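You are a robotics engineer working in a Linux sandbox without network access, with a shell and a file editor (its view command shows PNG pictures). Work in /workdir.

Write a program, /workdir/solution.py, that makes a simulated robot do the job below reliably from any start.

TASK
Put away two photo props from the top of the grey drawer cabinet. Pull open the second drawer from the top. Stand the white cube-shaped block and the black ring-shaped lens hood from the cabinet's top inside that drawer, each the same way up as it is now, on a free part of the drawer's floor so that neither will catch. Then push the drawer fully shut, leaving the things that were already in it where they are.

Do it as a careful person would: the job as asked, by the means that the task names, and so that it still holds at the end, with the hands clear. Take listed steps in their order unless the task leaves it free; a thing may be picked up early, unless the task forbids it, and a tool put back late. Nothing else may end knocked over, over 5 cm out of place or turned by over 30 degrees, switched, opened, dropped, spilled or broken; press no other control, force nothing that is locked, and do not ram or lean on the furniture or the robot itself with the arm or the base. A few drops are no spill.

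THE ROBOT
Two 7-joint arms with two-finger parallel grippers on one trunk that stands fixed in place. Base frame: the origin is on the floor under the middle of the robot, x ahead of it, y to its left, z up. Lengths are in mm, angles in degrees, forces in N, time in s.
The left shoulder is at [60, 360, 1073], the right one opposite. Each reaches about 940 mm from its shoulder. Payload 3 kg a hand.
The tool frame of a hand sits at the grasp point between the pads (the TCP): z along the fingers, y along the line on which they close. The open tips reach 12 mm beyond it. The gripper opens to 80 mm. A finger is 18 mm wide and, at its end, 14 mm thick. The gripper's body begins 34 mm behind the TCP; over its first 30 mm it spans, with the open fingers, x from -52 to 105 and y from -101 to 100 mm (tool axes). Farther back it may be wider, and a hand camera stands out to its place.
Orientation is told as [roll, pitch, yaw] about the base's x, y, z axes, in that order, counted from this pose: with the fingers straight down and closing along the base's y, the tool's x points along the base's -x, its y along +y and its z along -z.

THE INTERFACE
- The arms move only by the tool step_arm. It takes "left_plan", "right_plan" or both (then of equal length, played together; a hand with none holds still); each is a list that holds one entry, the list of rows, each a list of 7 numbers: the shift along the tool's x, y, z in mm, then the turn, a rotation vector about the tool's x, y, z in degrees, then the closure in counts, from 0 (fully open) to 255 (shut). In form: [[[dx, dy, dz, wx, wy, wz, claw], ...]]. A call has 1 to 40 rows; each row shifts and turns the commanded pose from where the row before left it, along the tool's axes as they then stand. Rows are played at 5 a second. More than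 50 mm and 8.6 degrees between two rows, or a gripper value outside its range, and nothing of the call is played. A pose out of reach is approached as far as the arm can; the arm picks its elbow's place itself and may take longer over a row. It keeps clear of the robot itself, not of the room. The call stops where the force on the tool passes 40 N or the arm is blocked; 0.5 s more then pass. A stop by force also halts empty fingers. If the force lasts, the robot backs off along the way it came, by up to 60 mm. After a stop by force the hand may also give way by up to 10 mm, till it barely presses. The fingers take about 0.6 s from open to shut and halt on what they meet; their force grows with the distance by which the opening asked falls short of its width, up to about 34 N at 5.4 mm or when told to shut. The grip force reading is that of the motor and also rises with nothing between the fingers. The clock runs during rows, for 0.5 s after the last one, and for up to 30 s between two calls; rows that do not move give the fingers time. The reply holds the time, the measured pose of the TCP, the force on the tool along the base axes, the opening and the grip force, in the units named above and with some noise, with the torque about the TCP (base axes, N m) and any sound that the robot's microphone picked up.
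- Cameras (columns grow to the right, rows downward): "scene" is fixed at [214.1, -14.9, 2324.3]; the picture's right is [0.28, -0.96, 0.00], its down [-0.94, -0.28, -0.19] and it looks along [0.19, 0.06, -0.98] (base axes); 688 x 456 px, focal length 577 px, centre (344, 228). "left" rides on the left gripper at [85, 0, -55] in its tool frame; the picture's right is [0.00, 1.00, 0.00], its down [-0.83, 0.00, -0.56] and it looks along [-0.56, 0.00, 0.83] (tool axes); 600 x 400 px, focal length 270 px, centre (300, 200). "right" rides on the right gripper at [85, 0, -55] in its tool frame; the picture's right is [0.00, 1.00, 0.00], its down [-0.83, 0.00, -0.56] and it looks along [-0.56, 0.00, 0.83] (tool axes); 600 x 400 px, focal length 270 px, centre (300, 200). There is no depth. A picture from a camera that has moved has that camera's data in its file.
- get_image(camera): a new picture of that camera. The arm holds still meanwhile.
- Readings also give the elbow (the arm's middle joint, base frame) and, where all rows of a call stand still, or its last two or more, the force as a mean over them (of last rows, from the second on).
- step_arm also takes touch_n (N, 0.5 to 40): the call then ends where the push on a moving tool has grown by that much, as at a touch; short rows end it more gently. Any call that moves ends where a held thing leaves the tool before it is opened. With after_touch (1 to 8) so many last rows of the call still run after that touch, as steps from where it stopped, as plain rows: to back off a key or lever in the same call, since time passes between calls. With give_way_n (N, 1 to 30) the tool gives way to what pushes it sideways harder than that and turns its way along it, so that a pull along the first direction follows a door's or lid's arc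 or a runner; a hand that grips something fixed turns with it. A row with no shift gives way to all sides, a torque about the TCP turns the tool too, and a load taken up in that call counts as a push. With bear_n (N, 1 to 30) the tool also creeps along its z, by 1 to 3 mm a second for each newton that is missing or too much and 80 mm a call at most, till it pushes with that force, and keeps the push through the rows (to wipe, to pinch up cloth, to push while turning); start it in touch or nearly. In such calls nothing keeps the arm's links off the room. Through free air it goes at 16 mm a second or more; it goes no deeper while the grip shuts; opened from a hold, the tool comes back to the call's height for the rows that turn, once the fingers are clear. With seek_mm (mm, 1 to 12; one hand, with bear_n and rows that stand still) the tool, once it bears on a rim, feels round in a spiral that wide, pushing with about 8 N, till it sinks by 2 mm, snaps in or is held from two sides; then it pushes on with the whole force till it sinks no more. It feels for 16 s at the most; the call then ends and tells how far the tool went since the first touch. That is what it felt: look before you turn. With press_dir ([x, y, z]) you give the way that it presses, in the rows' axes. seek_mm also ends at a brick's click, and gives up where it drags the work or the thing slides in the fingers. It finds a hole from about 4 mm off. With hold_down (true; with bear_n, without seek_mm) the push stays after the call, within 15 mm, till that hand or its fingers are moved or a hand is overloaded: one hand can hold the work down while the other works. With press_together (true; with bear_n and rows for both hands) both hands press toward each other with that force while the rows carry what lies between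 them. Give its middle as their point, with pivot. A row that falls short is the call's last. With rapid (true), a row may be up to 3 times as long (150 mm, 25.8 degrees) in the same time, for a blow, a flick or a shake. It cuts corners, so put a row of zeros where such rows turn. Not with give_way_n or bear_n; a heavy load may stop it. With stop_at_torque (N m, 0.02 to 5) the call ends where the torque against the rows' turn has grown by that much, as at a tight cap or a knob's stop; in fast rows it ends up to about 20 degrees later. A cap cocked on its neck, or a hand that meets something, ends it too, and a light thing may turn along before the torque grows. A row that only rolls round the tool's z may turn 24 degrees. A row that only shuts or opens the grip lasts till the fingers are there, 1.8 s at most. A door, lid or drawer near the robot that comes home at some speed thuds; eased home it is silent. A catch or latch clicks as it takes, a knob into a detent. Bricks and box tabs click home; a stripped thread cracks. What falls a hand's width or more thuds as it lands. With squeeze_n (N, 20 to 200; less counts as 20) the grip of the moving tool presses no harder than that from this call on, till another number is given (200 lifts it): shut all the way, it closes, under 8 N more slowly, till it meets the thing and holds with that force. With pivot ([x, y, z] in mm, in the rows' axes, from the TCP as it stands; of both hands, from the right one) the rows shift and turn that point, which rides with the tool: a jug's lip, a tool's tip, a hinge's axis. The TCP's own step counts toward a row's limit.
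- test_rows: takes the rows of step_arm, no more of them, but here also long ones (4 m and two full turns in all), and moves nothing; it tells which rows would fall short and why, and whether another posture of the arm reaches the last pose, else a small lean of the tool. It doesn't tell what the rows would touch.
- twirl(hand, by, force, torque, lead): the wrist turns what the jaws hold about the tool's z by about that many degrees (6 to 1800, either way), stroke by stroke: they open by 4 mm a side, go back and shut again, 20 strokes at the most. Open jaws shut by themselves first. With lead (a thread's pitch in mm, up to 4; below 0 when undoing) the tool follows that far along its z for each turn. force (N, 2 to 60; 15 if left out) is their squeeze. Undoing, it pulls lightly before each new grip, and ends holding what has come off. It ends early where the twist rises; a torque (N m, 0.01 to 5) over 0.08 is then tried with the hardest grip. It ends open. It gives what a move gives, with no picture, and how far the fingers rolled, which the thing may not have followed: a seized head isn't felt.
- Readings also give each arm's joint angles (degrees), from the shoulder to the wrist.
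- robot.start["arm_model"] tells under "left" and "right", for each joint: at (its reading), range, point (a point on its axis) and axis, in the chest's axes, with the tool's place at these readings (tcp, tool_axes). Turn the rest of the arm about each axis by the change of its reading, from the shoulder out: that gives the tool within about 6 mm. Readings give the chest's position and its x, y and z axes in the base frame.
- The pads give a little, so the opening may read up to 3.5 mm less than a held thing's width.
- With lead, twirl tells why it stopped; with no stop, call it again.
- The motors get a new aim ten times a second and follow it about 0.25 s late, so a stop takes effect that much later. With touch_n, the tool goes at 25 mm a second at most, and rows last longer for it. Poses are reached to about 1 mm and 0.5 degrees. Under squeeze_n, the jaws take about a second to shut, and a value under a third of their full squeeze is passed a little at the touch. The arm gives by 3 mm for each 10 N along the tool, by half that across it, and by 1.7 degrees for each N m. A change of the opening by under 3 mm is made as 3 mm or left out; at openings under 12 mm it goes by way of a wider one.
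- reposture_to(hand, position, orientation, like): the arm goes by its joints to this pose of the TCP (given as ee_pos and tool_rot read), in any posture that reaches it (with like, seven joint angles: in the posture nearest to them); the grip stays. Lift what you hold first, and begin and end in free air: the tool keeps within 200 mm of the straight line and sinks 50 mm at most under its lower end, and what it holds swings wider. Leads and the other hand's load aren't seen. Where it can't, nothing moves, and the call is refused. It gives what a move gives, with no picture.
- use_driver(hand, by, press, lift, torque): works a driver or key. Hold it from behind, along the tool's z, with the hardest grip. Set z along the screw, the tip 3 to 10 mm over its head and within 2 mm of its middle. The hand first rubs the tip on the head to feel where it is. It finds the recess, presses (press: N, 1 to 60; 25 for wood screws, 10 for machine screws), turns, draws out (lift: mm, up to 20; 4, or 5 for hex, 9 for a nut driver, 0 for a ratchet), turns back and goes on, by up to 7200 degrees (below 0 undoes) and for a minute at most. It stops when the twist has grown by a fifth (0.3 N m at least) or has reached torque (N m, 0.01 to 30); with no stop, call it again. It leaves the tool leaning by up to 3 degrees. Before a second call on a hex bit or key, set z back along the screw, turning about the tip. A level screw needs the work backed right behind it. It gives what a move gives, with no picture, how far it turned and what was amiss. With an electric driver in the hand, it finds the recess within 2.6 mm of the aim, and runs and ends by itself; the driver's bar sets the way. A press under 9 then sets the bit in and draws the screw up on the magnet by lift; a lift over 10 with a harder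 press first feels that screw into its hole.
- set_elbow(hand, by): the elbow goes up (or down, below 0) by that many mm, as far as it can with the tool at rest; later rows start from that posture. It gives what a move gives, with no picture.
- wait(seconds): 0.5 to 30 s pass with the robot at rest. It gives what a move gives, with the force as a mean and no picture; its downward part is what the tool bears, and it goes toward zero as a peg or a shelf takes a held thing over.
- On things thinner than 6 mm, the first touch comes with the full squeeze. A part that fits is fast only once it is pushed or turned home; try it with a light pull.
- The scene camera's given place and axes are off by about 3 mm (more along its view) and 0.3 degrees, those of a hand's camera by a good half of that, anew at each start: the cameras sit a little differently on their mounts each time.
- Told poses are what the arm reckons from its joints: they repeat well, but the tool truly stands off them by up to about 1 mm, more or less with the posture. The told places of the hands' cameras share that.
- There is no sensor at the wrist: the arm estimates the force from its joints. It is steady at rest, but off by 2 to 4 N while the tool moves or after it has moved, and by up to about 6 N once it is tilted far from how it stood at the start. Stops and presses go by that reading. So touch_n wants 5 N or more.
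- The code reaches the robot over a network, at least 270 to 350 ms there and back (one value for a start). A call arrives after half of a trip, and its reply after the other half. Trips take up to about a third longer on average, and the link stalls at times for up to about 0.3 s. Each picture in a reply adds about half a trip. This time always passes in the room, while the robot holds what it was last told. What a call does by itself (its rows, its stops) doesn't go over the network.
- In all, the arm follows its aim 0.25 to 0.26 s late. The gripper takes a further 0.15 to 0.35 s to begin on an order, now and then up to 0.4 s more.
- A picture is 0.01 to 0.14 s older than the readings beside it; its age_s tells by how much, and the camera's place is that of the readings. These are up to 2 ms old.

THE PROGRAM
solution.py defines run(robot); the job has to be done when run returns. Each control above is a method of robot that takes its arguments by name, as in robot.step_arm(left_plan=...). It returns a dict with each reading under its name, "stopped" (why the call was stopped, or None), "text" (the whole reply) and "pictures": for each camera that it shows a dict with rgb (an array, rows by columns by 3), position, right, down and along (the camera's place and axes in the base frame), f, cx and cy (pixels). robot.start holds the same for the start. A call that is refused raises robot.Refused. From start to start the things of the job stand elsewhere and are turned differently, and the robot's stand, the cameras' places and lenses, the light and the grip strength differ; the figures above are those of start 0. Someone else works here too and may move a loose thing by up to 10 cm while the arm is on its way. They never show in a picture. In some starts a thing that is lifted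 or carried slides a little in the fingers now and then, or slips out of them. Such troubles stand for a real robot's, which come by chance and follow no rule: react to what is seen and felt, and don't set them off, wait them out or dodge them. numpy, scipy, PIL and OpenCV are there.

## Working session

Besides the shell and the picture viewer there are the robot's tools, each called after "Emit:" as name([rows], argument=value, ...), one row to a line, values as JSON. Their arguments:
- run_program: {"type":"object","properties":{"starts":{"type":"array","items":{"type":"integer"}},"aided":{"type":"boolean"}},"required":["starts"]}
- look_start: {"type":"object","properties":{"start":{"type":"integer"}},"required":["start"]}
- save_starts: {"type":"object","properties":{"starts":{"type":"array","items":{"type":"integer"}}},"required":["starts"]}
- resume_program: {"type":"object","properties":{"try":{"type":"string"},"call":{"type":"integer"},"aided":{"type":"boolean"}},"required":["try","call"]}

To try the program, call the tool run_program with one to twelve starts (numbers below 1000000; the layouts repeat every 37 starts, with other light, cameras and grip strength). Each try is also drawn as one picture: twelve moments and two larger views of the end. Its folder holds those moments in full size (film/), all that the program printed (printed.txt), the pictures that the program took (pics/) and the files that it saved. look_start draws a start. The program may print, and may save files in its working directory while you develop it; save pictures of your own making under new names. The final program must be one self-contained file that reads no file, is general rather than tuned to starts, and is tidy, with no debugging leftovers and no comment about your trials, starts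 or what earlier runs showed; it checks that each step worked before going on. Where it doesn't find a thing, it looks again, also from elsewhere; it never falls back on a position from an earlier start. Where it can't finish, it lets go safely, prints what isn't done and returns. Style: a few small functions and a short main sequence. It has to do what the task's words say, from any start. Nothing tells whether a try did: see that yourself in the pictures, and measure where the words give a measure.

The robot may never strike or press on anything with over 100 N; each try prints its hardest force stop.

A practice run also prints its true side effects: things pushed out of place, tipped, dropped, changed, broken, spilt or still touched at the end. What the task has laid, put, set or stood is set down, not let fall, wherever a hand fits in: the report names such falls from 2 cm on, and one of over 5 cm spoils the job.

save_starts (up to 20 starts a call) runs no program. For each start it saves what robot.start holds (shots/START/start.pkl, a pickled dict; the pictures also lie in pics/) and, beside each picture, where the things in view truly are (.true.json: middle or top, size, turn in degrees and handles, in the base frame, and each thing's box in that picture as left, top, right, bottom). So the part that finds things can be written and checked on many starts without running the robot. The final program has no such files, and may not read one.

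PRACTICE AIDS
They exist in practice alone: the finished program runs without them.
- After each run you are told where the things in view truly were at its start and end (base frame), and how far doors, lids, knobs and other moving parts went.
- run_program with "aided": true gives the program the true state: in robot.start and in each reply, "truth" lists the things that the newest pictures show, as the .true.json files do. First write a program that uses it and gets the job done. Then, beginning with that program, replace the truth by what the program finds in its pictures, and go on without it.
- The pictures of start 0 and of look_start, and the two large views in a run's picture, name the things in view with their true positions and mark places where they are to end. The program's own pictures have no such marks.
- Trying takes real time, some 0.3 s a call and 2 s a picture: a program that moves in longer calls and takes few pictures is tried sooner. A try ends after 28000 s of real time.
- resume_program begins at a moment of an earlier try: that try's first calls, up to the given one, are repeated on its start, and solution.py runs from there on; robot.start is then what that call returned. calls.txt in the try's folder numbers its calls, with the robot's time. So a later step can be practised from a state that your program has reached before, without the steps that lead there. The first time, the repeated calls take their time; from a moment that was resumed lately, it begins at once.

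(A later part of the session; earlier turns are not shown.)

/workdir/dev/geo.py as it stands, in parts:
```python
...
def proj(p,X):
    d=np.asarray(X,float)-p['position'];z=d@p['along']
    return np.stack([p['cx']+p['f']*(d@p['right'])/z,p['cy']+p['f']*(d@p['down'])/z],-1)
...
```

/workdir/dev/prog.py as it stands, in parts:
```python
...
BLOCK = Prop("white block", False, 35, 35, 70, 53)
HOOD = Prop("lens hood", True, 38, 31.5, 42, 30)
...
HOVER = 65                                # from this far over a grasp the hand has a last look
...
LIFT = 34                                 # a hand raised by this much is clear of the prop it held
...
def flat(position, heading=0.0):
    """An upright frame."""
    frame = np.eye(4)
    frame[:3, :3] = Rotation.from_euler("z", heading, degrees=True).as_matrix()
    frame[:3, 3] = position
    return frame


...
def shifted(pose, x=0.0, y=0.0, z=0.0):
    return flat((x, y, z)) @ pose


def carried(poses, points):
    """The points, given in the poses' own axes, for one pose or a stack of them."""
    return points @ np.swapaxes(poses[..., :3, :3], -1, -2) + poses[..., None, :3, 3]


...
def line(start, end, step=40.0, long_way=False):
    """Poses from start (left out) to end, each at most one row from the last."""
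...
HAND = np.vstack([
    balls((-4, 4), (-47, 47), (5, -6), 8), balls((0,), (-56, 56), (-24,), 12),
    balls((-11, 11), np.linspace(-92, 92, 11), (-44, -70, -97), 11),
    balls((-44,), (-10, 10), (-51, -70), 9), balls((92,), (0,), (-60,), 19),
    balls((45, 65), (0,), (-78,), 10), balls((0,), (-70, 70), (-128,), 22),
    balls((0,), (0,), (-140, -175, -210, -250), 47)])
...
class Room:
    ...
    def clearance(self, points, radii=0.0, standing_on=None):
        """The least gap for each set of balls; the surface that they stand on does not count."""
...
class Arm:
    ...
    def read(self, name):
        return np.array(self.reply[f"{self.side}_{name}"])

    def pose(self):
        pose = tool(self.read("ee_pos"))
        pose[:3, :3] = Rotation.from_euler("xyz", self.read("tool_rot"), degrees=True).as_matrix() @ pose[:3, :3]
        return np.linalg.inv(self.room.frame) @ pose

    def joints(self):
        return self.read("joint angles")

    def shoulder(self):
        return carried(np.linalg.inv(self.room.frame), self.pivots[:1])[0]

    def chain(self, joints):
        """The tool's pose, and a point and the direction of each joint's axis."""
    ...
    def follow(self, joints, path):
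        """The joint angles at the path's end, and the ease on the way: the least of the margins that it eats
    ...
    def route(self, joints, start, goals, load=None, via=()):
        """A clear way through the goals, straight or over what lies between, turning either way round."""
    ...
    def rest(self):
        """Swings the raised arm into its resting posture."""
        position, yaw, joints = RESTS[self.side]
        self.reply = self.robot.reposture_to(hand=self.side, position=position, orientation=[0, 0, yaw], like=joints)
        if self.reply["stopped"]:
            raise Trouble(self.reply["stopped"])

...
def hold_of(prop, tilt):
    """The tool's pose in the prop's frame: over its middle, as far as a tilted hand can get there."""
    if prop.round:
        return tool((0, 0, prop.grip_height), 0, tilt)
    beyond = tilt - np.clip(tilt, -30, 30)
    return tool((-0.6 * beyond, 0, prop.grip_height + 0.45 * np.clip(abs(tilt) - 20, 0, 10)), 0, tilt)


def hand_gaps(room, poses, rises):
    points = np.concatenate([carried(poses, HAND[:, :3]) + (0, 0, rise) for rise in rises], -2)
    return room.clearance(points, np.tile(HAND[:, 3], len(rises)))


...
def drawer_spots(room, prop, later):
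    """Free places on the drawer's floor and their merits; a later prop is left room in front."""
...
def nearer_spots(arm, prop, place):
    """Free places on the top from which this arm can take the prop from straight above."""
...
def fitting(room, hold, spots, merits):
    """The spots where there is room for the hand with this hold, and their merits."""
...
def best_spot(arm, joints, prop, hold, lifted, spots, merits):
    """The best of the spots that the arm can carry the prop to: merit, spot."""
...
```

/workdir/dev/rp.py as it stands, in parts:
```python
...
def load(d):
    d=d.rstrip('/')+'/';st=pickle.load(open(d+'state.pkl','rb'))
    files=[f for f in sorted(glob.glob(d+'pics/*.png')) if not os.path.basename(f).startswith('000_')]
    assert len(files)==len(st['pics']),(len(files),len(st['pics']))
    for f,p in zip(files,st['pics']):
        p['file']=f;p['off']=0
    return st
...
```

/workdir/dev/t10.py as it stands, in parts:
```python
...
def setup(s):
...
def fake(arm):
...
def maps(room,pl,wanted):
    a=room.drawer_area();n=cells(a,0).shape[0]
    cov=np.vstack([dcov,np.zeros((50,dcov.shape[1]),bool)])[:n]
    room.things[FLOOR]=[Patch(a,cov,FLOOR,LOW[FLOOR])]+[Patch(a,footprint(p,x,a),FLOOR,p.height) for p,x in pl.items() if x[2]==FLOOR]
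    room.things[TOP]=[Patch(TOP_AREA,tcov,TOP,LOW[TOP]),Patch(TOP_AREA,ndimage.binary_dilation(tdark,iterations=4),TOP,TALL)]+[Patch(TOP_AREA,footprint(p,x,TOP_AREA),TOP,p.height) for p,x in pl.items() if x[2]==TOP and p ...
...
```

View /tmp/m.png

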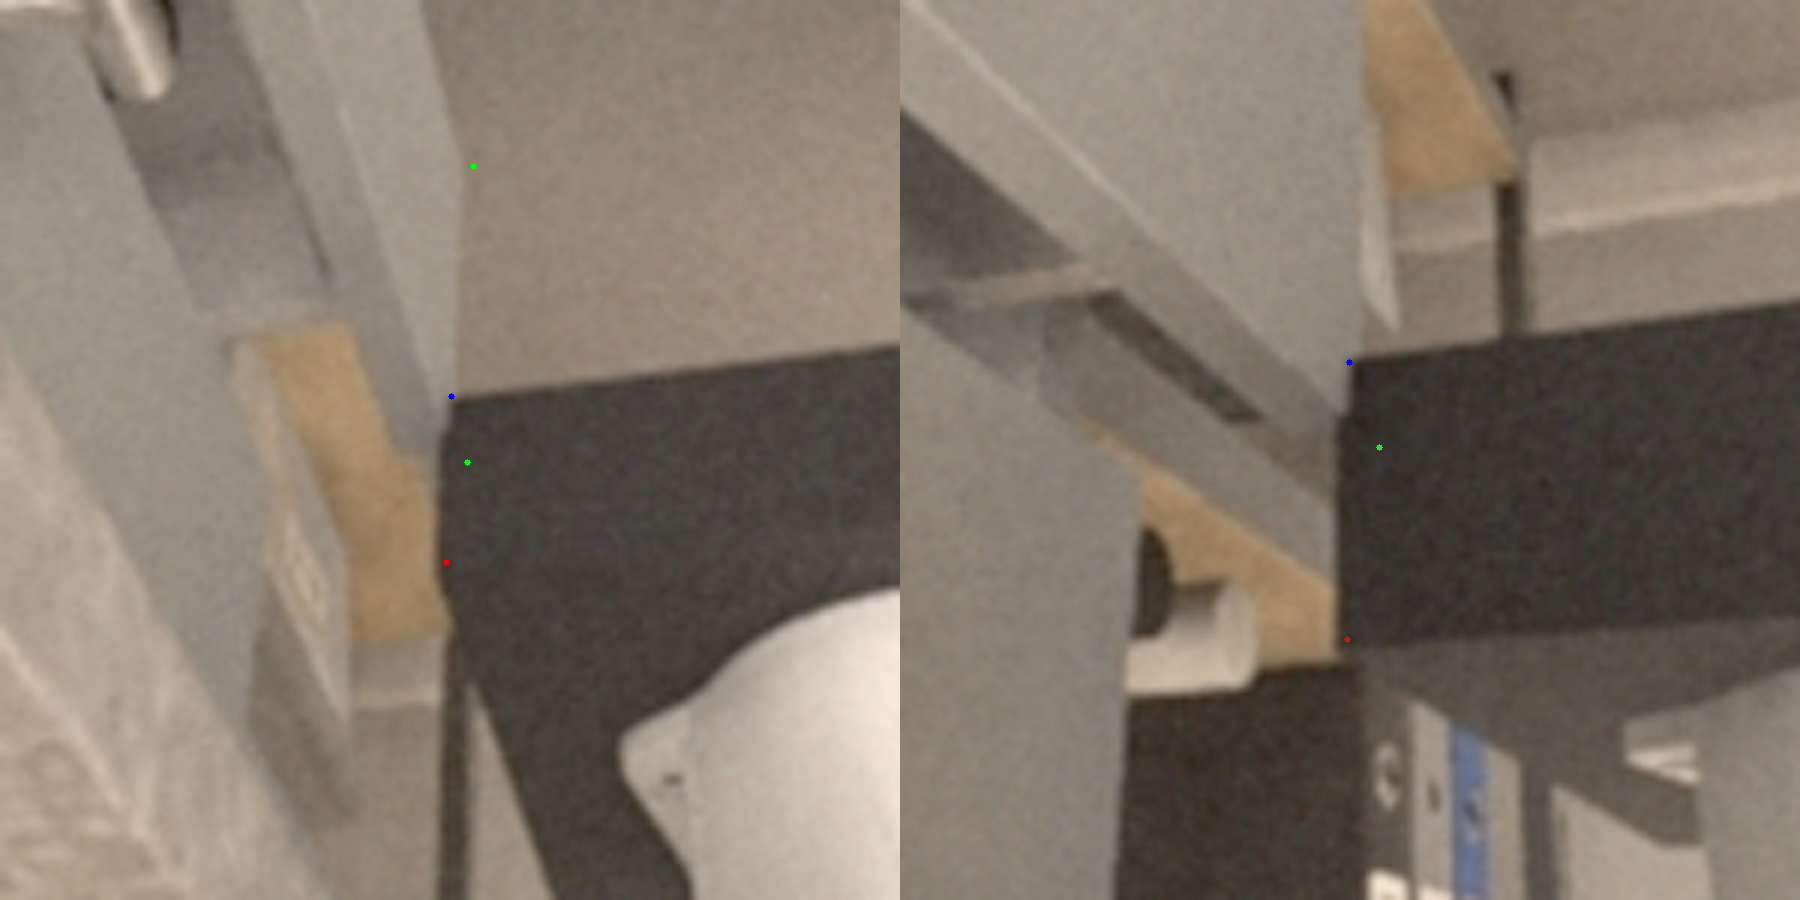

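```bash
cd /workdir
cut -c1-200 runs/025_start35/log.txt | grep -v "search\|TRUE\|get_image\|find_prop " | sed -n 14,110p
```

```text
     #9 step_arm l 14  t 16.5 [-131.9   43.4  686.5] F [-2.1, -0.5, -0.6] gap 80.0 0.0 q [ 75  71 -25  82 -52  56  54]  
     #10 step_arm l 5  t 18.3 [-33.3  51.6 638.7] F [-2.0, 1.3, -0.7] gap 32.8 0.0 q [ 68  78 -28  80 -57  47  57]  
     #11 step_arm l 7 {'touch_n': 9} t 20.6 [ -2.3  45.5 626.5] F [-2.7, -0.8, 1.2] gap 32.8 0.1 q [ 65  81 -29  76 -57  45  56]  
     #12 step_arm l 2 {'give_way_n': 4, 'squeeze_n': 20} t 23.1 [ -2.3  45.5 626.5] F [-2.5, -1.0, 1.1] gap 11.9 19.8 q [ 65  81 -29  76 -57  45  56]  
   < take_handle None cpu 0.0
   > pull left
     > roll_on_handle left 18
       > run_drawer left 110
         #13 step_arm l 8 {'give_way_n': 8, 'touch_n': 20} t 28.4 [-109.    45.1  626.4] F [1.8, 2.7, -1.2] gap 11.9 20.1 q [ 72  80 -24  74 -53  55  55]  
       < run_drawer None cpu 0.0
       #14 step_arm l 2  t 30.2 [-111.8   44.4  626.5] F [-0.7, 0.7, -1.1] gap 16.8 0.1 q [ 72  80 -24  73 -52  55  55]  
       #15 step_arm l 3  t 31.7 [-111.9   45.1  627. ] F [-0.7, 1.2, 0.6] gap 17.1 0.5 q [ 65  72 -20  83 -52  39  53]  
       #16 step_arm l 2 {'give_way_n': 4, 'squeeze_n': 20} t 33.5 [-110.    44.9  628.8] F [1.0, 1.1, 2.3] gap 11.9 19.2 q [ 65  71 -20  83 -51  39  53]  
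     < roll_on_handle None cpu 0.0
     #17 test_rows l  row 1, 2, 3 (row 1: the arm would meet the robot's body; short by 49.0 mm and 0.0 degrees; no clear posture reaches the last pose from here; it does w
     #18 test_rows l  row 1, 2, 3 (row 1: the arm would meet the robot's body; short by 36.0 mm and 0.0 degrees; no clear posture reaches the last pose from here; it does w
     #19 test_rows l  row 1, 2, 3 (row 1: the arm would meet the robot's body; short by 23.0 mm and 0.0 degrees; another posture of the arm reaches the last pose)
     #20 test_rows l  row 1, 2, 3 (row 1: the arm would meet the robot's body; short by 33.0 mm and 0.0 degrees; another posture of the arm reaches the last pose)
     #21 test_rows l  row 1, 2 (row 1: the arm would meet the robot's body; short by 11.0 mm and 0.0 degrees; another posture of the arm reaches the last pose)
     #22 test_rows l  
     > run_drawer left 350
       #23 step_arm l 18 {'give_way_n': 8, 'touch_n': 20} t 46.6 [-352.2   44.2  629.2] F [3.8, 1.4, 4.1] gap 11.9 19.4 q [ 68  82   7  56 -59  70  55]  
     < run_drawer None cpu 0.0
   < pull None cpu 0.0
   > leave_handle left
     #24 step_arm l 2  t 48.7 [-352.2   44.2  629.1] F [0.3, 0.3, -0.5] gap 32.8 0.0 q [ 68  82   7  56 -59  70  55]  
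     #25 step_arm l 2  t 50.0 [-378.5   52.1  651.3] F [-1.5, 1.4, 1.2] gap 32.8 0.0 q [ 70  79   7  57 -58  72  56]  
     #26 step_arm l 6  t 52.1 [-388.1   51.3  781.3] F [-1.4, 1.4, -1.5] gap 32.8 0.0 q [ 67  61  11  72 -58  77  54]  
     #27 step_arm l 2  t 54.0 [-388.2   51.4  781. ] F [-1.4, 1.7, -1.2] gap 80.0 0.0 q [ 67  61  11  72 -58  77  54]  
   < leave_handle None cpu 0.0
   > find_bars left (625) 349.58
     #28 step_arm l 15  t 57.8 [-277.3   -0.6  874.3] F [-1.1, -0.7, -1.3] gap 80.0 0.0 q [25 48 31 86  3 50 90]  
   < find_bars [-350.4   -1.1    0.     0. ] cpu 0.1
 < work_drawer None cpu 0.2
 > stow_props left right
   > survey left 0
     #30 step_arm l 14  t 62.1 [  -4.5  416.1 1218.4] F [1.1, -0.6, -0.2] gap 80.0 0.3 q [ -3 -42  14 134   9  87  52]  
     #31 reposture_to l 0  t 64.6 [  -5.4  414.9 1220. ] F [-0.5, 0.8, -1.6] gap 80.0 0.0 q [ 48 -44 -20 133 -14  89  78]  
     #32 step_arm l 10  t 67.6 [-132.9  141.9  943.2] F [-0.5, 1.1, -0.2] gap 80.0 0.1 q [ 59  15 -21 119  26  52  66]  
     #34 step_arm l 5  t 70.1 [-133.3  -60.2  945.2] F [-0.5, 0.1, 0.2] gap 80.0 0.1 q [ 50  53 -18  58  30  75  74]  
     #36 step_arm l 9  t 73.3 [  -7.    85.2 1279.7] F [1.0, -0.6, -0.3] gap 80.0 0.1 q [ 58  21 -33  64   2  95  72]  
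     #38 step_arm l 3  t 76.2 [  -6.8  208.8 1281.1] F [-0.3, 0.6, 1.3] gap 80.0 0.0 q [ 65  -8 -30  96 -14  89  80]  
     #40 step_arm l 5  t 79.0 [  -5.6  416.3 1220.5] F [-1.0, 0.2, -0.6] gap 80.0 0.1 q [ 60 -48 -27 133 -20  92  85]  
     #41 reposture_to l 0  t 81.0 [  -5.2  414.3 1219.7] F [-0.6, -0.3, -0.8] gap 80.0 0.1 q [ 56 -46 -25 133 -18  90  82]  
   < survey {593:(View,View),870:(View,View)} cpu 0.3
   > find_props Room {593:(View,View),870:(View,View)}
   < find_props {white block:[187.7 -15.7 870.   20.9],lens hood:[421.   16.6 870.    0. ]} cpu 2.3
   > plan_move left right white block [187.7 -15.7 870.   20.9] lens hood ()
   < plan_move Plan(m=111.2 left tilt=20 place=[187.7 -15.7 870.  290.9] spot=[-53.4  72.  593.   20. ]) cpu 1.0
   > take Plan(m=111.2 left tilt=20 place=[187.7 -15.7 870.  290.9] spot=[-53.4  72.  593.   20. ]) white block
     #42 step_arm l 12  t 87.6 [186.2 -15.6 989.1] F [-1.2, 0.8, 0.5] gap 80.0 0.0 q [ 41  47 -32  73  32  48 -21]  
     > look_again left white block [187.7 -15.7 870.  290.9]
     < look_again [188.  -18.  870.  291.7] cpu 0.1
     #44 step_arm l 1  t 89.3 [187.5 -18.6 978.4] F [-1.1, 1.1, 0.5] gap 80.0 0.0 q [ 41  48 -31  73  32  47 -20]  
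     #45 step_arm l 12 {'touch_n': 7} t 92.6 [188.9 -18.1 922.4] F [-0.4, -0.1, 1.3] gap 80.0 0.2 q [ 41  52 -31  74  36  43 -22]  
     #46 step_arm l 2 {'squeeze_n': 200} t 94.4 [188.7 -18.1 922.7] F [-0.5, 0.0, 1.2] gap 69.9 31.7 q [ 41  52 -31  74  36  42 -22]  
   < take pose[ 0.4  0.  52.7] cpu 0.2
   > carry left white block pose[ 0.4  0.  52.7] [-53.4  72.  593.   20. ]
     #47 step_arm l 26  t 100.5 [-53.3  71.9 679.4] F [-1.3, -0.6, -2.7] gap 69.9 32.0 q [ 80  74 -47  90  42  45  88]  
   < carry bool cpu 0.0
   > set_down left pose[ 0.4  0.  52.7] [-53.4  72.  593.   20. ]
     #48 step_arm l 15 {'touch_n': 7} t 104.0 [-52.4  71.8 645.5] F [-0.2, -0.6, -2.0] gap 69.9 32.1 q [ 78  78 -44  86  42  43  89] stopped in row 13 (left hand): the force on the tool changed by as 
     #49 step_arm l 2  t 105.5 [-52.5  71.8 645.7] F [-0.3, -0.7, 0.0] gap 80.0 0.1 q [ 78  78 -44  86  42  43  89]  
     #50 step_arm l 8  t 108.0 [-69.8  73.  719. ] F [0.5, 1.0, -0.6] gap 80.0 0.0 q [ 82  69 -48  93  39  47  89]  
   < set_down None cpu 0.0
   > survey left 0
     #51 step_arm l 14  t 111.7 [  -6.4  414.1 1221. ] F [0.6, 0.5, -1.9] gap 80.0 0.0 q [ 136   57 -143  131   31   98   28]  
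     #52 reposture_to l 0  t 116.3 [  -4.7  415.1 1219.7] F [-0.1, 0.9, -1.8] gap 80.0 0.1 q [ 47 -44 -20 133 -14  89  78]  
     #53 step_arm l 10  t 120.1 [-134.3  139.4  946.2] F [-0.6, 0.6, -0.4] gap 80.0 0.1 q [ 59  15 -21 119  27  52  66]  
     #55 step_arm l 5  t 123.3 [-132.5  -60.   944.7] F [-1.3, 0.8, 1.0] gap 80.0 0.0 q [ 50  53 -18  58  31  74  73]  
     #57 step_arm l 9  t 126.7 [  -8.9   83.7 1281.7] F [-1.7, 0.4, -1.1] gap 80.0 0.0 q [ 58  22 -33  62   2  96  72]  
     #59 step_arm l 3  t 129.4 [  -7.5  208.4 1280.4] F [-1.2, -1.3, -1.1] gap 80.0 0.2 q [ 65  -8 -30  96 -14  89  80]  
     #61 step_arm l 5  t 132.1 [  -5.3  415.6 1220.5] F [0.0, 0.6, -0.8] gap 80.0 0.1 q [ 60 -48 -28 133 -20  91  85]  
     #62 reposture_to l 0  t 134.0 [  -4.7  414.1 1219.9] F [-0.5, -1.0, -0.4] gap 80.0 0.0 q [ 55 -46 -25 133 -18  90  82]  
   < survey {593:(View,View),870:(View,View)} cpu 0.3
   > find_props Room {593:(View,View),870:(View,View)}
   < find_props {white block:[-54.2  72.3 593.   19.2],lens hood:[420.9  16.7 870.    0. ]} cpu 2.7
   > plan_move left right lens hood [420.9  16.7 870.    0. ] None ()
   < plan_move None cpu 2.1
   > survey left 70
     #63 step_arm l 1  t 139.9 [  -5.2  415.6 1219.9] F [0.0, -0.7, -0.7] gap 80.0 0.0 q [ 55 -46 -25 133 -18  90  82]  
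     #64 reposture_to l 0  t 141.1 [  -5.3  414.6 1219.9] F [0.0, -0.5, -0.6] gap 80.0 0.1 q [ 51 -45 -23 133 -16  89  80]  
     #65 step_arm l 9  t 143.8 [-131.6  210.6  943.8] F [-1.2, 1.1, -0.5] gap 80.0 0.0 q [ 66   5 -28 134  24  47  66]  
     #67 step_arm l 5  t 146.2 [-132.7   10.5  944.9] F [0.4, 1.4, -0.6] gap 80.0 0.0 q [ 59  38 -25  86  34  66  67]  
     #69 step_arm l 9  t 149.5 [  -7.5  102.4 1281.4] F [1.1, -0.6, 0.0] gap 80.0 0.1 q [ 64  17 -38  70   1  93  72]  
     #71 step_arm l 4  t 151.8 [  -7.2  279.6 1280.6] F [-0.9, -0.7, -1.5] gap 80.0 0.1 q [ 73 -24 -33 109 -23  91  86]  
     #73 step_arm l 4  t 154.1 [  -5.   415.6 1221.1] F [-0.2, 1.9, 0.1] gap 80.0 0.1 q [ 66 -50 -31 132 -23  94  88]  
     #74 reposture_to l 0  t 155.7 [  -5.3  414.3 1220. ] F [-0.6, 2.5, 0.1] gap 80.0 0.2 q [ 48 -44 -20 133 -14  89  78]  
   < survey {593:(View,View),870:(View,View)} cpu 0.2
   > find_props Room {593:(View,View),870:(View,View)}
   < find_props {white block:[-56.   72.1 593.   19.4],lens hood:[421.3  16.7 870.    0. ]} cpu 2.9
   > plan_move left right lens hood [421.3  16.7 870.    0. ] None ()
   < plan_move None cpu 2.1
   > survey left -70
     #75 step_arm l 1  t 161.8 [  -4.6  415.3 1220.2] F [-0.2, 1.8, -0.2] gap 80.0 0.0 q [ 48 -44 -21 133 -14  89  78]  
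     #76 reposture_to l 0  t 162.8 [  -5.2  414.2 1220. ] F [-0.1, 2.2, -0.1] gap 80.0 0.1 q [ 48 -44 -21 133 -14  89  78]  
     #77 step_arm l 11  t 165.9 [-130.7   71.1  943.4] F [1.4, -0.2, 0.0] gap 80.0 0.2 q [ 57  27 -21 103  29  58  67]  
```

```bash
cd /workdir && cat dev/t25.py; cat dev/t29.py | head -30; python dev/t10.py 35
```

```text
import sys;sys.path.insert(0,'dev')
from rp import *
import t10
d=sys.argv[1];s=int(d.split('start')[1])%37
st=load(d)
room,views,places,waiting,P=next(rebuild(st))
cv2.imwrite('/tmp/map.png',picture(room,views))
S=pickle.load(open(f'shots/{s}/start.pkl','rb'))
class Rb:start=S
L,R=Arm(Rb(),'left',room),Arm(Rb(),'right',room);t10.fake(L);t10.fake(R);R.rest();L.rest()
prop=BLOCK;place=places[prop];print(place)
for arm in (L,R):
  for tilt in (30,-30,38,-38,46,-46,54,-54,62,-62):
    hold=hold_of(prop,tilt)
    for h in place[3]+np.arange(0,360,90):
        g=flat(place[:3],h)@hold
        gap=hand_gaps(room,g[None],(0,30,HOVER))[0];dist=np.linalg.norm(carried(g,np.array([[0,0,-207]]))-arm.shoulder())
        if dist<830:
            r=arm.route(arm.joints(),arm.pose(),[shifted(g,z=HOVER),g])
            out=''
            if r.ease>=0:
                t=np.r_[place[:3],h]
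                out=best_spot(arm,r.joints,prop,hold,shifted(g,z=LIFT),*fitting(room,hold,*nearer_spots(L,prop,t)))
            print(arm.side,tilt,round(h),'gap %.1f dist %.0f ease %.1f'%(gap,dist,r.ease),r.joints,out)
import sys;sys.path.insert(0,'dev')
from rp import *
ims=[]
for d in sorted(sum([glob.glob(a) for a in sys.argv[2:]],[])):
    try: st=load(d);P=surveys(st)[int(sys.argv[1])]
    except Exception as e: continue
    room=Room();room.frame=P[0]['frame'];room.pulled=P[0]['pulled']
    V=[view(p) for p in P];views={FLOOR:V[:2],TOP:V[2:]}
    T={k:v for k,v in truth(P[3]).items() if v[2]<700}
    for v in T.values(): v[2]=FLOOR
    note_things(room,views,T,None)
    ims.append(picture(room,views)[:145,:201])
while len(ims)%7: ims.append(ims[0]*0)
cv2.imwrite('/tmp/map.png',np.vstack([np.hstack(ims[i:i+7]) for i in range(0,len(ims),7)]))
35 [677.0, -30.0] 400
    white l m 150 tilt 10 [186.7 -17.  291. ] [-73.  92. 593.  20.] gaps 39 29 16 cpu 4.0
ease 24 J3 -42
   FAIL lens hood 2.0
```

```bash
cd /workdir && cat > dev/t31.py <<'E'
import sys;sys.path.insert(0,'dev')
from t10 import *
room,L,R,pl,H=setup(35);fake(L);fake(R);R.rest();L.rest();room.pulled=350
pl[BLOCK]=np.array([-53.4,72,593,20.]);prop=HOOD;place=pl[HOOD];maps(room,pl,HOOD);print(place,len(drawer_spots(room,prop,None)[0]))
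arm=L
for tilt in (20,-20,30,-30,38,-38,46,-46,54,-54,62,-62):
    hold=hold_of(prop,tilt)
    for h in np.arange(0,360,15):
        g=flat(place[:3],h)@hold
        gap=hand_gaps(room,g[None],(0,30,HOVER))[0];dist=np.linalg.norm(carried(g,np.array([[0,0,-207]]))-arm.shoulder())
        if dist<825:
            r=arm.route(arm.joints(),arm.pose(),[shifted(g,z=HOVER),g])
            out=''
            if r.ease>=0:
                t=np.r_[place[:3],h]
                out=best_spot(arm,r.joints,prop,hold,shifted(g,z=LIFT),*fitting(room,hold,*nearer_spots(L,prop,t)))
            print(arm.side,tilt,round(h),'gap %.1f dist %.0f ease %.1f'%(gap,dist,r.ease),r.joints,out)
E
python dev/t31.py
```

```text
[421.4  14.1 870.    0. ] 264
left 30 285 gap 15.7 dist 816 ease -1.0 None 
left 30 300 gap 15.7 dist 807 ease -1.0 None 
left 30 315 gap 15.7 dist 806 ease -1.0 None 
left 30 330 gap 15.7 dist 812 ease -1.0 None 
left -30 105 gap 15.7 dist 816 ease -1.0 None 
left -30 120 gap 15.7 dist 807 ease -1.0 None 
left -30 135 gap 15.7 dist 806 ease -1.0 None 
left -30 150 gap 15.7 dist 812 ease -1.0 None 
left 38 270 gap -11.2 dist 815 ease -4.0 [ 40.4  13.4 -44.4  95.6  29.9 104.2 121. ] 
left 38 285 gap 1.6 dist 795 ease -1.0 None 
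left 38 300 gap 1.6 dist 783 ease -1.0 None 
left 38 315 gap 1.6 dist 782 ease -1.0 None 
left 38 330 gap 1.6 dist 790 ease -1.0 None 
left 38 345 gap 1.6 dist 808 ease -1.0 None 
left -38 90 gap -11.2 dist 815 ease -0.8 [ 51.4  17.4 -51.2 118.9 -59.3   1.2 -46.2] 
left -38 105 gap 15.1 dist 795 ease -1.0 None 
left -38 120 gap 15.6 dist 783 ease -1.0 None 
left -38 135 gap 15.6 dist 782 ease -1.0 None 
left -38 150 gap 15.6 dist 790 ease -1.0 None 
left -38 165 gap 15.6 dist 808 ease -1.0 None 
left 46 0 gap -13.5 dist 822 ease -1.0 [ 30.1  66.  -40.4  54.5  -3.3  41.5  65.9] 
left 46 270 gap -32.4 dist 801 ease -1.0 [ 166.7  -80.2 -127.6   30.3  -18.    45.8  -50.7] 
left 46 285 gap -13.5 dist 777 ease -1.0 None 
left 46 300 gap -13.5 dist 763 ease -1.0 None 
left 46 315 gap -13.5 dist 761 ease -15.8 [ 16.4  72.2 -20.5  49.3  25.4  15.6  -3.8] 
left 46 330 gap -13.5 dist 771 ease -8.0 [ 20.2  74.6 -30.3  46.7   9.6  21.1  29.4] 
left 46 345 gap -13.5 dist 792 ease -1.0 [ 17.5  83.4 -35.3  26.7  -0.1  39.4  53.2] 
left -46 90 gap -32.4 dist 801 ease -0.2 [  43.1   22.1  -43.2  104.6 -125.7    1.8   16.6] 
left -46 105 gap 7.5 dist 777 ease -1.0 None 
left -46 120 gap 13.5 dist 763 ease -1.0 None 
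left -46 135 gap 15.6 dist 761 ease -1.0 None 
left -46 150 gap 15.6 dist 771 ease -1.0 None 
left -46 165 gap 15.6 dist 792 ease -1.0 None 
left -46 180 gap 15.6 dist 822 ease -1.0 None 
left 54 0 gap -19.0 dist 813 ease -1.0 [ 16.1  86.5 -41.7  11.   -7.4  57.7  70.3] 
left 54 270 gap -39.9 dist 789 ease -2.6 [ 164.4  -90.8 -112.8   30.4  -25.7   37.6  -58.5] 
left 54 285 gap -19.0 dist 762 ease -1.0 None 
left 54 300 gap -19.0 dist 746 ease -28.6 [  9.   71.5  -2.7  48.2  48.7   9.4 -50.2] 
left 54 315 gap -19.0 dist 744 ease -18.9 [ 13.8  72.1 -14.5  52.6  16.1   2.9   0.5] 
left 54 330 gap -19.0 dist 755 ease -7.5 [ 21.6  74.8 -33.1  51.3  -0.5  10.5  41.2] 
left 54 345 gap -19.0 dist 780 ease 2.8 [ 22.5  78.8 -38.3  41.1 -10.8  27.6  64.5] (-inf, None)
left -54 90 gap -39.9 dist 789 ease -6.7 [  32.9   25.6  -28.6  100.  -168.7   13.5   47.6] 
left -54 105 gap 0.5 dist 762 ease -1.0 None 
left -54 120 gap 9.8 dist 746 ease -1.0 None 
left -54 135 gap 15.4 dist 744 ease -1.0 None 
left -54 150 gap 15.4 dist 755 ease -1.0 None 
left -54 165 gap 15.4 dist 780 ease -1.0 None 
left -54 180 gap 15.0 dist 813 ease -1.0 None 
left 62 0 gap -19.0 dist 808 ease -1.0 [ 20.1  84.2 -44.3  20.3 -15.8  51.3  78.1] 
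left 62 255 gap -47.0 dist 821 ease -1.0 [ 166.4  -89.  -108.7   19.9  -12.2   56.4  -76.9] 
left 62 270 gap -42.0 dist 781 ease -6.4 [ 24.8  39.3 -45.8  72.6  57.8 133.6 123.4] 
left 62 285 gap -19.0 dist 751 ease -1.0 None 
left 62 300 gap -19.0 dist 733 ease -3.6 [ 14.2  34.7  -3.6  96.1  46.3  -1.6 -35.7] 
left 62 315 gap -19.0 dist 731 ease -4.0 [ 28.8  36.6 -25.5  99.8   4.6  -2.   20.3] 
left 62 330 gap -19.0 dist 744 ease -28.0 [ 24.1  77.6 -41.9  52.9 -12.3   2.6  60.4] 
left 62 345 gap -19.0 dist 770 ease -10.0 [ 24.9  78.8 -42.7  45.3 -23.8  22.2  79.8] 
left -62 75 gap -47.0 dist 821 ease -1.0 [ 14.6  75.  -47.1  41.2 113.   71.4  84.5] 
left -62 90 gap -42.0 dist 781 ease -11.5 [  37.6   27.9  -33.1  103.8 -173.5   27.4   52.8] 
left -62 105 gap -9.3 dist 751 ease -2.7 [  41.1   22.   -46.8   90.6 -104.1   -0.7  -22.3] 
left -62 120 gap 5.8 dist 733 ease -1.0 None 
left -62 135 gap 6.1 dist 731 ease -1.0 None 
left -62 150 gap 6.1 dist 744 ease -1.0 None 
left -62 165 gap 6.1 dist 770 ease -1.0 None 
left -62 180 gap 6.1 dist 808 ease -1.0 None 
```

```bash
cd /workdir && cat > dev/t31.py <<'E'
import sys;sys.path.insert(0,'dev')
from t10 import *
room,L,R,pl,H=setup(35);fake(L);fake(R);R.rest();room.pulled=350
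pl[BLOCK]=np.array([-53.4,72,593,20.]);prop=HOOD;place=pl[HOOD];maps(room,pl,HOOD)
print(L.limits.T)
arm=L
for pos,yaw,like in (((480,100,1200),45,(-30,-20,0,120,0,80,-75)),((480,100,1200),45,(-60,-20,25,120,0,80,-75)),((480,100,1200),45,(0,-20,-30,120,0,80,-75)),((560,100,1200),45,(-50,10,25,100,0,80,-75)),((600,150,1200),45,(-40,20,25,90,0,80,-65))):
  L.robot.reposture_to('left',pos,(0,0,yaw),like);print(pos,L.joints(),L.pose()[:3,3],L.chain(L.joints())[1][3])
  for tilt in (30,-30,38,-38,-46,-54):
    hold=hold_of(prop,tilt)
    for h in np.arange(0,360,15):
        g=flat(place[:3],h)@hold
        gap=hand_gaps(room,g[None],(0,30,HOVER))[0];dist=np.linalg.norm(carried(g,np.array([[0,0,-207]]))-arm.shoulder())
        if dist<815 and gap>4:
            r=arm.route(arm.joints(),arm.pose(),[shifted(g,z=HOVER),g])
            out=''
            if r.ease>=0:
                t=np.r_[place[:3],h]
                out=best_spot(arm,r.joints,prop,hold,shifted(g,z=LIFT),*fitting(room,hold,*nearer_spots(L,prop,t)))
            if r.ease>-1 or (r.joints is not None and r.ease>-20 and r.ease!=-1): print('  ',tilt,round(h),'gap %.1f dist %.0f ease %.1f'%(gap,dist,r.ease),r.joints,out)
E
python dev/t31.py
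```

```text
[[-164.  -99. -164.    6. -164.  -33. -209.]
 [ 164.   99.  164.  174.  164.  179.  119.]]
(480, 100, 1200) [-35.4 -25.   55.7 112.5  20.6  82.7  59.9] [ -47.4  231.2 1200. ] [-262.1  660.1 1379.1]
   -38 120 gap 15.6 dist 783 ease -0.1 [-43.6  20.4  63.4 106.5 -10.1  47.9 117.1] 
   -38 135 gap 15.6 dist 782 ease -1.4 [-49.2  15.4  69.5 110.4  -9.4  47.7 118.4] 
   -38 150 gap 15.6 dist 790 ease -4.7 [  -7.3   80.6   58.3   28.3  -81.4   53.  -139.2] 
   -38 165 gap 15.6 dist 808 ease -1.2 [-108.   -29.2  115.   106.2   39.7   38.9  118.2] 
   -46 105 gap 7.5 dist 777 ease -2.8 [ -16.    70.7   82.2   30.2  -63.4   55.5 -189.2] 
   -46 120 gap 13.5 dist 763 ease -2.1 [-40.7  23.2  58.3 107.2  -7.9  37.9 119.1] 
   -46 135 gap 15.6 dist 761 ease -5.1 [-45.6  17.5  63.9 111.9  -9.1  37.6 122.1] 
   -46 150 gap 15.6 dist 771 ease -7.0 [-51.4  12.6  70.4 115.2  -9.4  37.9 124. ] 
   -46 165 gap 15.6 dist 792 ease -3.0 [-112.7  -30.7  120.7  107.    44.7   27.5  120. ] 
   -54 120 gap 9.8 dist 746 ease -1.6 [-37.2  26.3  53.1 107.6  -3.2  26.7 118.6] 
   -54 135 gap 15.4 dist 744 ease -7.5 [-41.   19.9  57.5 113.2  -7.7  26.1 124.5] 
   -54 150 gap 15.4 dist 755 ease -4.0 [-56.2  12.1  74.6 118.2  -7.3  32.  121. ] 
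   -54 165 gap 15.4 dist 780 ease -0.2 [-116.7  -34.7  125.5  105.6   55.6   17.   117.2] 
   -54 180 gap 15.0 dist 813 ease -0.0 [-97.7 -23.6 110.9 117.   35.3  21.3 117. ] 
(480, 100, 1200) [-60.1 -50.1  62.8 109.9  43.4  96.4  42.2] [ -47.4  231.2 1200. ] [-352.1  584.3 1304.7]
   -30 120 gap 15.7 dist 807 ease -1.3 [-162.1  -51.6  163.3   65.8   16.3   31.8 -170.8] 
   -30 135 gap 15.7 dist 806 ease -0.2 [-122.7  -65.3  100.3   80.7   80.5   66.3  117.2] 
   -30 150 gap 15.7 dist 812 ease -2.8 [-163.2  -72.5  149.9   30.2   15.8   53.  -149.7] 
   -38 120 gap 15.6 dist 783 ease -4.2 [-137.   -70.6  108.9   66.3   91.    57.   121.2] 
   -38 135 gap 15.6 dist 782 ease -2.7 [-124.4  -67.5  102.8   80.4   87.9   56.8  119.7] 
   -38 150 gap 15.6 dist 790 ease -0.6 [-113.9  -66.1   96.9   90.5   84.2   58.   117.6] 
   -46 105 gap 7.5 dist 777 ease -4.1 [-155.2  -79.   116.9   41.8  100.9   50.7  121.1] 
   -46 120 gap 13.5 dist 763 ease -0.2 [-144.9  -42.9  145.9   92.5  -12.5    1.8 -112.6] 
   -46 135 gap 15.6 dist 761 ease -4.3 [-126.9  -70.1  106.1   78.3   96.1   46.5  121.3] 
   -46 150 gap 15.6 dist 771 ease -0.5 [-162.5  -65.9  157.2   50.1   -2.1   24.2 -147.7] 
   -46 165 gap 15.6 dist 792 ease -0.5 [-160.1  -78.7  142.9   32.5    2.4   39.  -129.1] 
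   -54 120 gap 9.8 dist 746 ease -2.6 [-121.7  -50.7  119.5  100.8  -15.8   -0.6  -78.5] 
   -54 135 gap 15.4 dist 744 ease -0.9 [-149.5  -53.5  144.4   79.4  -20.9    1.1 -111.6] 
   -54 150 gap 15.4 dist 755 ease -7.1 [-119.6  -72.5  103.8   84.9   99.8   35.8  124.1] 
   -54 165 gap 15.4 dist 780 ease 5.4 [-156.3  -79.7  138.6   41.2   -6.2   27.4 -117.2] (np.float64(65.08097493033637), array([305., 105., 870., 195.]))
(480, 100, 1200) [ -2.3 -14.5  30.2 113.2   7.3  79.5  70.7] [ -47.4  231.2 1200. ] [-196.   688.3 1396.8]
   -38 120 gap 15.6 dist 783 ease -5.4 [ -7.6  25.   20.3  96.7   7.2  36.4 122.4] 
   -38 135 gap 15.6 dist 782 ease -4.0 [ -9.2  14.5  24.1 106.4   3.8  39.1 121. ] 
   -38 150 gap 15.6 dist 790 ease -3.2 [  -3.8   75.8   37.    29.8  -59.9   48.2 -140.3] 
   -38 165 gap 15.6 dist 808 ease -2.1 [   0.8   72.2   30.2   30.9  -62.7   58.8 -113.7] 
   -46 105 gap 7.5 dist 777 ease -0.4 [ -14.8   64.2   60.9   32.6  -40.6   50.7 -191.8] 
   -46 120 gap 13.5 dist 763 ease -3.2 [ -7.   28.9  19.   96.2  15.2  25.6 120.2] 
   -46 135 gap 15.6 dist 761 ease -5.2 [ -8.4  17.3  22.2 107.5   7.7  28.1 122.2] 
   -46 150 gap 15.6 dist 771 ease -4.1 [-10.3   8.7  26.2 114.    3.7  32.7 121.1] 
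   -46 165 gap 15.6 dist 792 ease -3.4 [-11.5   3.   29.1 117.4   1.4  36.3 120.4] 
   -54 120 gap 9.8 dist 746 ease -0.7 [ -5.2  39.9  17.9  87.4  29.   11.5 117.7] 
   -54 135 gap 15.4 dist 744 ease -2.9 [ -6.9  21.1  20.5 107.7  15.   16.2 119.9] 
   -54 150 gap 15.4 dist 755 ease -6.8 [ -9.1  11.5  24.1 115.6   5.2  20.9 123.8] 
   -54 165 gap 15.4 dist 780 ease -9.7 [-11.5   5.5  28.  119.6  -1.   24.7 126.7] 
(560, 100, 1200) [-35.8   0.2  63.4  99.4  -0.2  80.5  72.6] [   9.2  174.7 1200. ] [-134.7  633.1 1388.9]
   -38 120 gap 15.6 dist 783 ease -0.8 [ -13.8   88.    66.1   32.2  -69.2   41.2 -178.6] 
   -38 135 gap 15.6 dist 782 ease -0.6 [-30.3  21.1  51.   99.1 -10.9  51.  117.6] 
   -38 150 gap 15.6 dist 790 ease -4.8 [  -6.8   80.    55.7   28.2  -78.7   52.4 -139.4] 
   -46 120 gap 13.5 dist 763 ease -0.6 [-29.2  27.5  47.3  97.3  -7.4  41.1 117.6] 
   -46 135 gap 15.6 dist 761 ease -3.8 [-30.   22.4  48.6 101.6  -9.3  40.7 120.8] 
   -46 150 gap 15.6 dist 771 ease -6.6 [-30.8  18.3  50.  104.5 -11.2  40.9 123.6] 
   -46 165 gap 15.6 dist 792 ease -3.6 [-33.1  13.6  53.6 106.8 -10.9  44.5 120.6] 
   -54 120 gap 9.8 dist 746 ease -0.6 [-28.8  30.3  45.3  98.8  -2.8  29.8 117.6] 
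   -54 135 gap 15.4 dist 744 ease -5.9 [-28.9  24.2  45.6 103.9  -6.9  29.1 122.9] 
   -54 150 gap 15.4 dist 755 ease -3.0 [-32.2  16.9  50.5 107.9  -8.2  34.8 120. ] 
   -54 165 gap 15.4 dist 780 ease -0.6 [-34.6  11.9  54.2 109.9  -8.5  38.9 117.6] 
   -54 180 gap 15.0 dist 813 ease -0.7 [  7.2  70.1  35.2  32.3 -85.3  83.9 -68.4] 
(600, 150, 1200) [-17.4   4.   40.1  95.7  -2.6  81.3  68. ] [  72.8  181.7 1200. ] [-110.1  625.6 1383.9]
   -38 120 gap 15.6 dist 783 ease -1.8 [-14.2  30.5  28.   87.2  -0.5  44.9 118.8] 
   -38 135 gap 15.6 dist 782 ease -5.0 [-14.2  25.4  28.5  92.4  -3.3  44.1 122. ] 
   -38 150 gap 15.6 dist 790 ease -3.7 [-15.1  20.1  30.4  96.6  -5.2  46.3 120.7] 
   -46 120 gap 13.5 dist 763 ease -2.2 [-14.4  32.8  27.1  88.8   5.1  33.9 119.2] 
   -46 135 gap 15.6 dist 761 ease -0.6 [-15.6  23.9  29.2  96.6   0.9  37.4 117.6] 
   -46 150 gap 15.6 dist 771 ease -4.8 [-15.1  20.   29.4 100.   -3.4  37.3 121.8] 
   -46 165 gap 15.6 dist 792 ease -3.5 [-16.   15.5  31.3 102.7  -6.   40.4 120.5] 
   -54 120 gap 9.8 dist 746 ease -4.1 [-12.5  40.4  25.4  86.1  14.4  17.5 121.1] 
   -54 135 gap 15.4 dist 744 ease -1.1 [-15.   26.   27.9  98.6   5.6  25.6 118.1] 
   -54 150 gap 15.4 dist 755 ease -0.4 [-16.1  18.8  29.9 103.5   0.3  30.7 117.4] 
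   -54 165 gap 15.4 dist 780 ease -0.3 [-16.8  14.2  31.6 106.2  -3.6  34.3 117.3] 
   -54 180 gap 15.0 dist 813 ease -1.0 [ 12.   58.   29.8  32.  -57.2 111.3 -14.4] 
```

```bash
cd /workdir && python - <<'E'
s=open('dev/t31.py').read()
a=s.index("for pos,yaw,like in");b=s.index("\n",a)
s=s[:a]+"for pos,yaw,like in (((560,100,1200),-165,(-27,0,0,100,0,80,-192)),((560,100,1200),-165,(-50,5,25,100,0,80,-190)),((560,200,1200),-165,(-40,-5,25,100,0,80,-180)),((560,200,1200),-165,(-20,-5,0,100,0,80,-180)),((480,200,1200),-150,(-40,-20,25,120,0,80,-160)),):"+s[b:]
s=s.replace("(30,-30,38,-38,-46,-54)","(-38,-46,-54)")
open('dev/t31.py','w').write(s)
E
python dev/t31.py
```

```text
[[-164.  -99. -164.    6. -164.  -33. -209.]
 [ 164.   99.  164.  174.  164.  179.  119.]]
(560, 100, 1200) [  -3.8    0.1   31.3   99.3   -0.1   80.5 -137.5] [   9.2  174.7 1200. ] [-135.2  632.8 1388.8]
   -38 150 gap 15.6 dist 790 ease -0.6 [   2.3   74.3   13.    32.4  -35.9   40.9 -142.6] 
   -46 165 gap 15.6 dist 792 ease -1.6 [   6.    72.6    7.8   31.4  -48.1   45.7 -118.8] 
(560, 100, 1200) [ -29.5    0.2   57.    99.4   -0.2   80.5 -137.4] [   9.2  174.7 1200. ] [-134.7  633.  1388.8]
   -38 150 gap 15.6 dist 790 ease -1.9 [  -2.5   74.2   30.4   31.1  -53.1   46.5 -140.8] 
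   -46 165 gap 15.6 dist 792 ease -3.4 [   1.4   74.7   24.8   29.6  -65.3   49.4 -117.1] 
(560, 200, 1200) [ -27.8   -9.4   42.1  107.4    6.4   79.7 -152.3] [  79.9  245.4 1200. ] [-168.7  656.6 1394.8]
   -38 150 gap 15.6 dist 790 ease -1.1 [  -1.3   73.1   25.2   31.9  -47.8   45.4 -141.4] 
   -46 165 gap 15.6 dist 792 ease -2.8 [   2.4   73.9   20.7   30.2  -61.2   48.4 -117.3] 
(560, 200, 1200) [  -4.5   -7.3   20.8  107.4    2.7   79.5 -149.3] [  79.9  245.4 1200. ] [-152.2  666.2 1396.3]
   -38 150 gap 15.6 dist 790 ease -6.9 [   5.    80.1    6.    26.1  -27.7   40.1 -144.9] 
   -46 165 gap 15.6 dist 792 ease -0.9 [   7.3   72.1    3.5   32.1  -43.7   44.7 -119.4] 
(480, 200, 1200) [ -27.2  -27.2   38.9  120.4   16.9   81.8 -144. ] [  23.3  301.9 1200. ] [-259.7  689.5 1383.4]
   -38 105 gap 15.1 dist 795 ease -0.4 [ -2.   47.8   7.2  44.2  30.7  52.3 117.4] 
   -38 150 gap 15.6 dist 790 ease -1.9 [  -3.    74.4   32.2   31.1  -55.1   46.9 -140.5] 
   -46 165 gap 15.6 dist 792 ease -3.5 [   0.1   75.4   30.2   29.5  -70.6   50.5 -116.7] 
```

```bash
cd /workdir && cat > dev/t31.py <<'E'
import sys;sys.path.insert(0,'dev')
from t10 import *
room,L,R,pl,H=setup(35);fake(L);fake(R);R.rest();room.pulled=350
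pl[BLOCK]=np.array([-53.4,72,593,20.]);prop=HOOD;place=pl[HOOD];maps(room,pl,HOOD)
arm=L
for like in ((-27,0,0,100,0,80,-192),(-50,5,25,100,0,80,-190)):
  L.robot.reposture_to('left',(560,100,1200),(0,0,-165),like);print(L.joints(),L.pose()[:3,3],L.chain(L.joints())[1][3])
  for tilt in (-38,-46,-54):
    hold=hold_of(prop,tilt)
    for h in (120,135,150):
        g=flat(place[:3],h)@hold
        path=np.vstack([line(L.pose(),shifted(g,z=HOVER)),line(shifted(g,z=HOVER),g)])
        j,e=L.follow(L.joints(),path)
        fine=np.vstack([line(L.pose(),shifted(g,z=HOVER),10),line(shifted(g,z=HOVER),g,10)])
        gaps=room.clearance(carried(fine,HAND[:,:3]),HAND[:,3])
        print(tilt,h,j,round(e,1),np.linalg.norm(L.chain(j)[0][:3,3]-g[:3,3]).round(),gaps.min().round(),gaps.argmin(),len(gaps),L.chain(j)[1][[3,4]].ravel())
E
python dev/t31.py
```

```text
[  -3.8    0.1   31.3   99.3   -0.1   80.5 -137.5] [   9.2  174.7 1200. ] [-135.2  632.8 1388.8]
-38 120 [  -5.2   76.6   25.2   37.3  -21.3   31.8 -187.5] -67.0 0.0 16.0 57 58 [  66.3  477.  1073.8  313.3  178.5 1009.4]
-38 135 [  -1.9   74.5   17.5   39.1  -30.    31.1 -162.1] -67.0 1.0 16.0 57 58 [  60.2  471.4 1081.8  303.   170.8 1011.6]
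-38 150 [   2.3   74.3   13.    32.4  -35.8   40.9 -142.6] -0.6 33.0 16.0 57 58 [  46.9  459.9 1080.9  289.5  152.3 1052.6]
-46 120 [  -8.7   73.4   26.3   48.8  -24.5   16.8 -185.1] -67.0 1.0 14.0 50 58 [  78.8  490.7 1092.3  309.   192.6  980.7]
-46 135 [  -2.6   71.8   13.9   47.3  -36.3   17.7 -153.3] -67.0 0.0 16.0 57 58 [  66.2  478.1 1095.7  305.5  186.   987.3]
-46 150 [   2.2   72.4    7.4   42.5  -45.9   26.8 -128.7] -64.8 0.0 16.0 57 58 [  52.9  465.4 1090.2  293.6  167.2 1004.2]
-54 120 [ -10.5   75.3   28.2   51.   -29.     5.8 -183.1] -67.0 0.0 10.0 50 58 [  84.5  496.3 1083.1  307.8  201.6  950.6]
-54 135 [  -1.    72.1    7.    48.9  -44.5    6.8 -140.4] -67.0 0.0 15.0 57 58 [  67.   478.6 1092.2  314.4  200.4  966.8]
-54 150 [   3.9   71.2    0.7   46.   -58.    18.7 -112.5] -63.2 0.0 15.0 57 58 [  52.7  465.8 1096.8  299.9  178.2  994.5]
[ -29.5    0.2   57.    99.4   -0.2   80.5 -137.4] [   9.2  174.7 1200. ] [-134.7  633.  1388.8]
-38 120 [  -9.7   80.4   40.6   35.3  -40.5   34.8 -182.6] -67.0 0.0 16.0 57 58 [  71.1  481.9 1064.1  319.5  182.8 1009. ]
-38 135 [  -6.7   78.4   33.4   35.7  -48.6   35.2 -158.1] -67.0 0.0 16.0 57 58 [  65.1  475.9 1069.   308.9  173.1 1012.8]
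-38 150 [  -2.5   74.2   30.3   31.   -53.    46.6 -140.8] -2.0 65.0 16.0 57 58 [  49.7  462.7 1090.4  291.9  153.5 1086. ]
-46 120 [ -13.9   78.    39.7   45.8  -44.8   20.8 -177.5] -67.0 0.0 14.0 50 58 [  88.1  500.3 1076.5  319.8  198.   980.6]
-46 135 [  -9.    75.    29.2   44.9  -56.6   22.4 -146.9] -67.0 0.0 16.0 57 58 [  77.9  489.2 1085.1  313.9  189.7  990.8]
-46 150 [  -4.2   74.9   24.3   40.7  -64.8   31.6 -124.9] -67.0 0.0 16.0 57 58 [  62.9  474.  1082.8  298.2  168.6 1007.6]
-54 120 [ -15.1   79.2   38.7   48.1  -49.5    9.6 -173.2] -67.0 0.0 10.0 50 58 [  93.2  506.5 1068.7  321.   208.9  951. ]
-54 135 [  -8.2   74.9   23.    45.8  -66.8   12.4 -132.9] -67.0 0.0 15.0 57 58 [  80.2  491.5 1081.9  323.6  203.1  973.2]
-54 150 [  -3.8   73.    19.2   44.4  -77.8   24.7 -109.1] -67.0 0.0 15.0 57 58 [  66.1  477.5 1090.7  303.3  178.4  998.4]
```

```bash
cd /workdir && cat > dev/t32.py <<'E'
import sys;sys.path.insert(0,'dev')
from t10 import *
out=[]
for s,c in ((35,'scene'),(69,'scene'),(32,'scene'),(22,'scene'),(28,'scene'),(3,'scene')):
    room=setup(s)[0];p=geo.load(f'shots/{s}/pics/000_{c}.png')
    W=lambda P:carried(room.frame,np.array([P],float))[0]
    c=geo.proj(p,W((180,400,1000)));x0,y0=int(np.clip(c[0]-75,0,688-150)),int(np.clip(c[1]-60,0,456-120));k=4
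    im=cv2.resize(p['rgb'][y0:y0+120,x0:x0+150,::-1].copy(),None,fx=k,fy=k,interpolation=cv2.INTER_CUBIC)
    for xy,col in(((180,400),(0,0,255)),((220,400),(0,255,0)),((180,440),(255,0,0))):
        for z in range(500,1500,50): cv2.circle(im,tuple(np.int32((geo.proj(p,W((*xy,z)))-(x0,y0))*k).tolist()),2,col,-1)
    out.append(im)
cv2.imwrite('/tmp/m.png',np.vstack([np.hstack(out[:3]),np.hstack(out[3:])]))
E
python dev/t32.py
```

```text
(no output)
```

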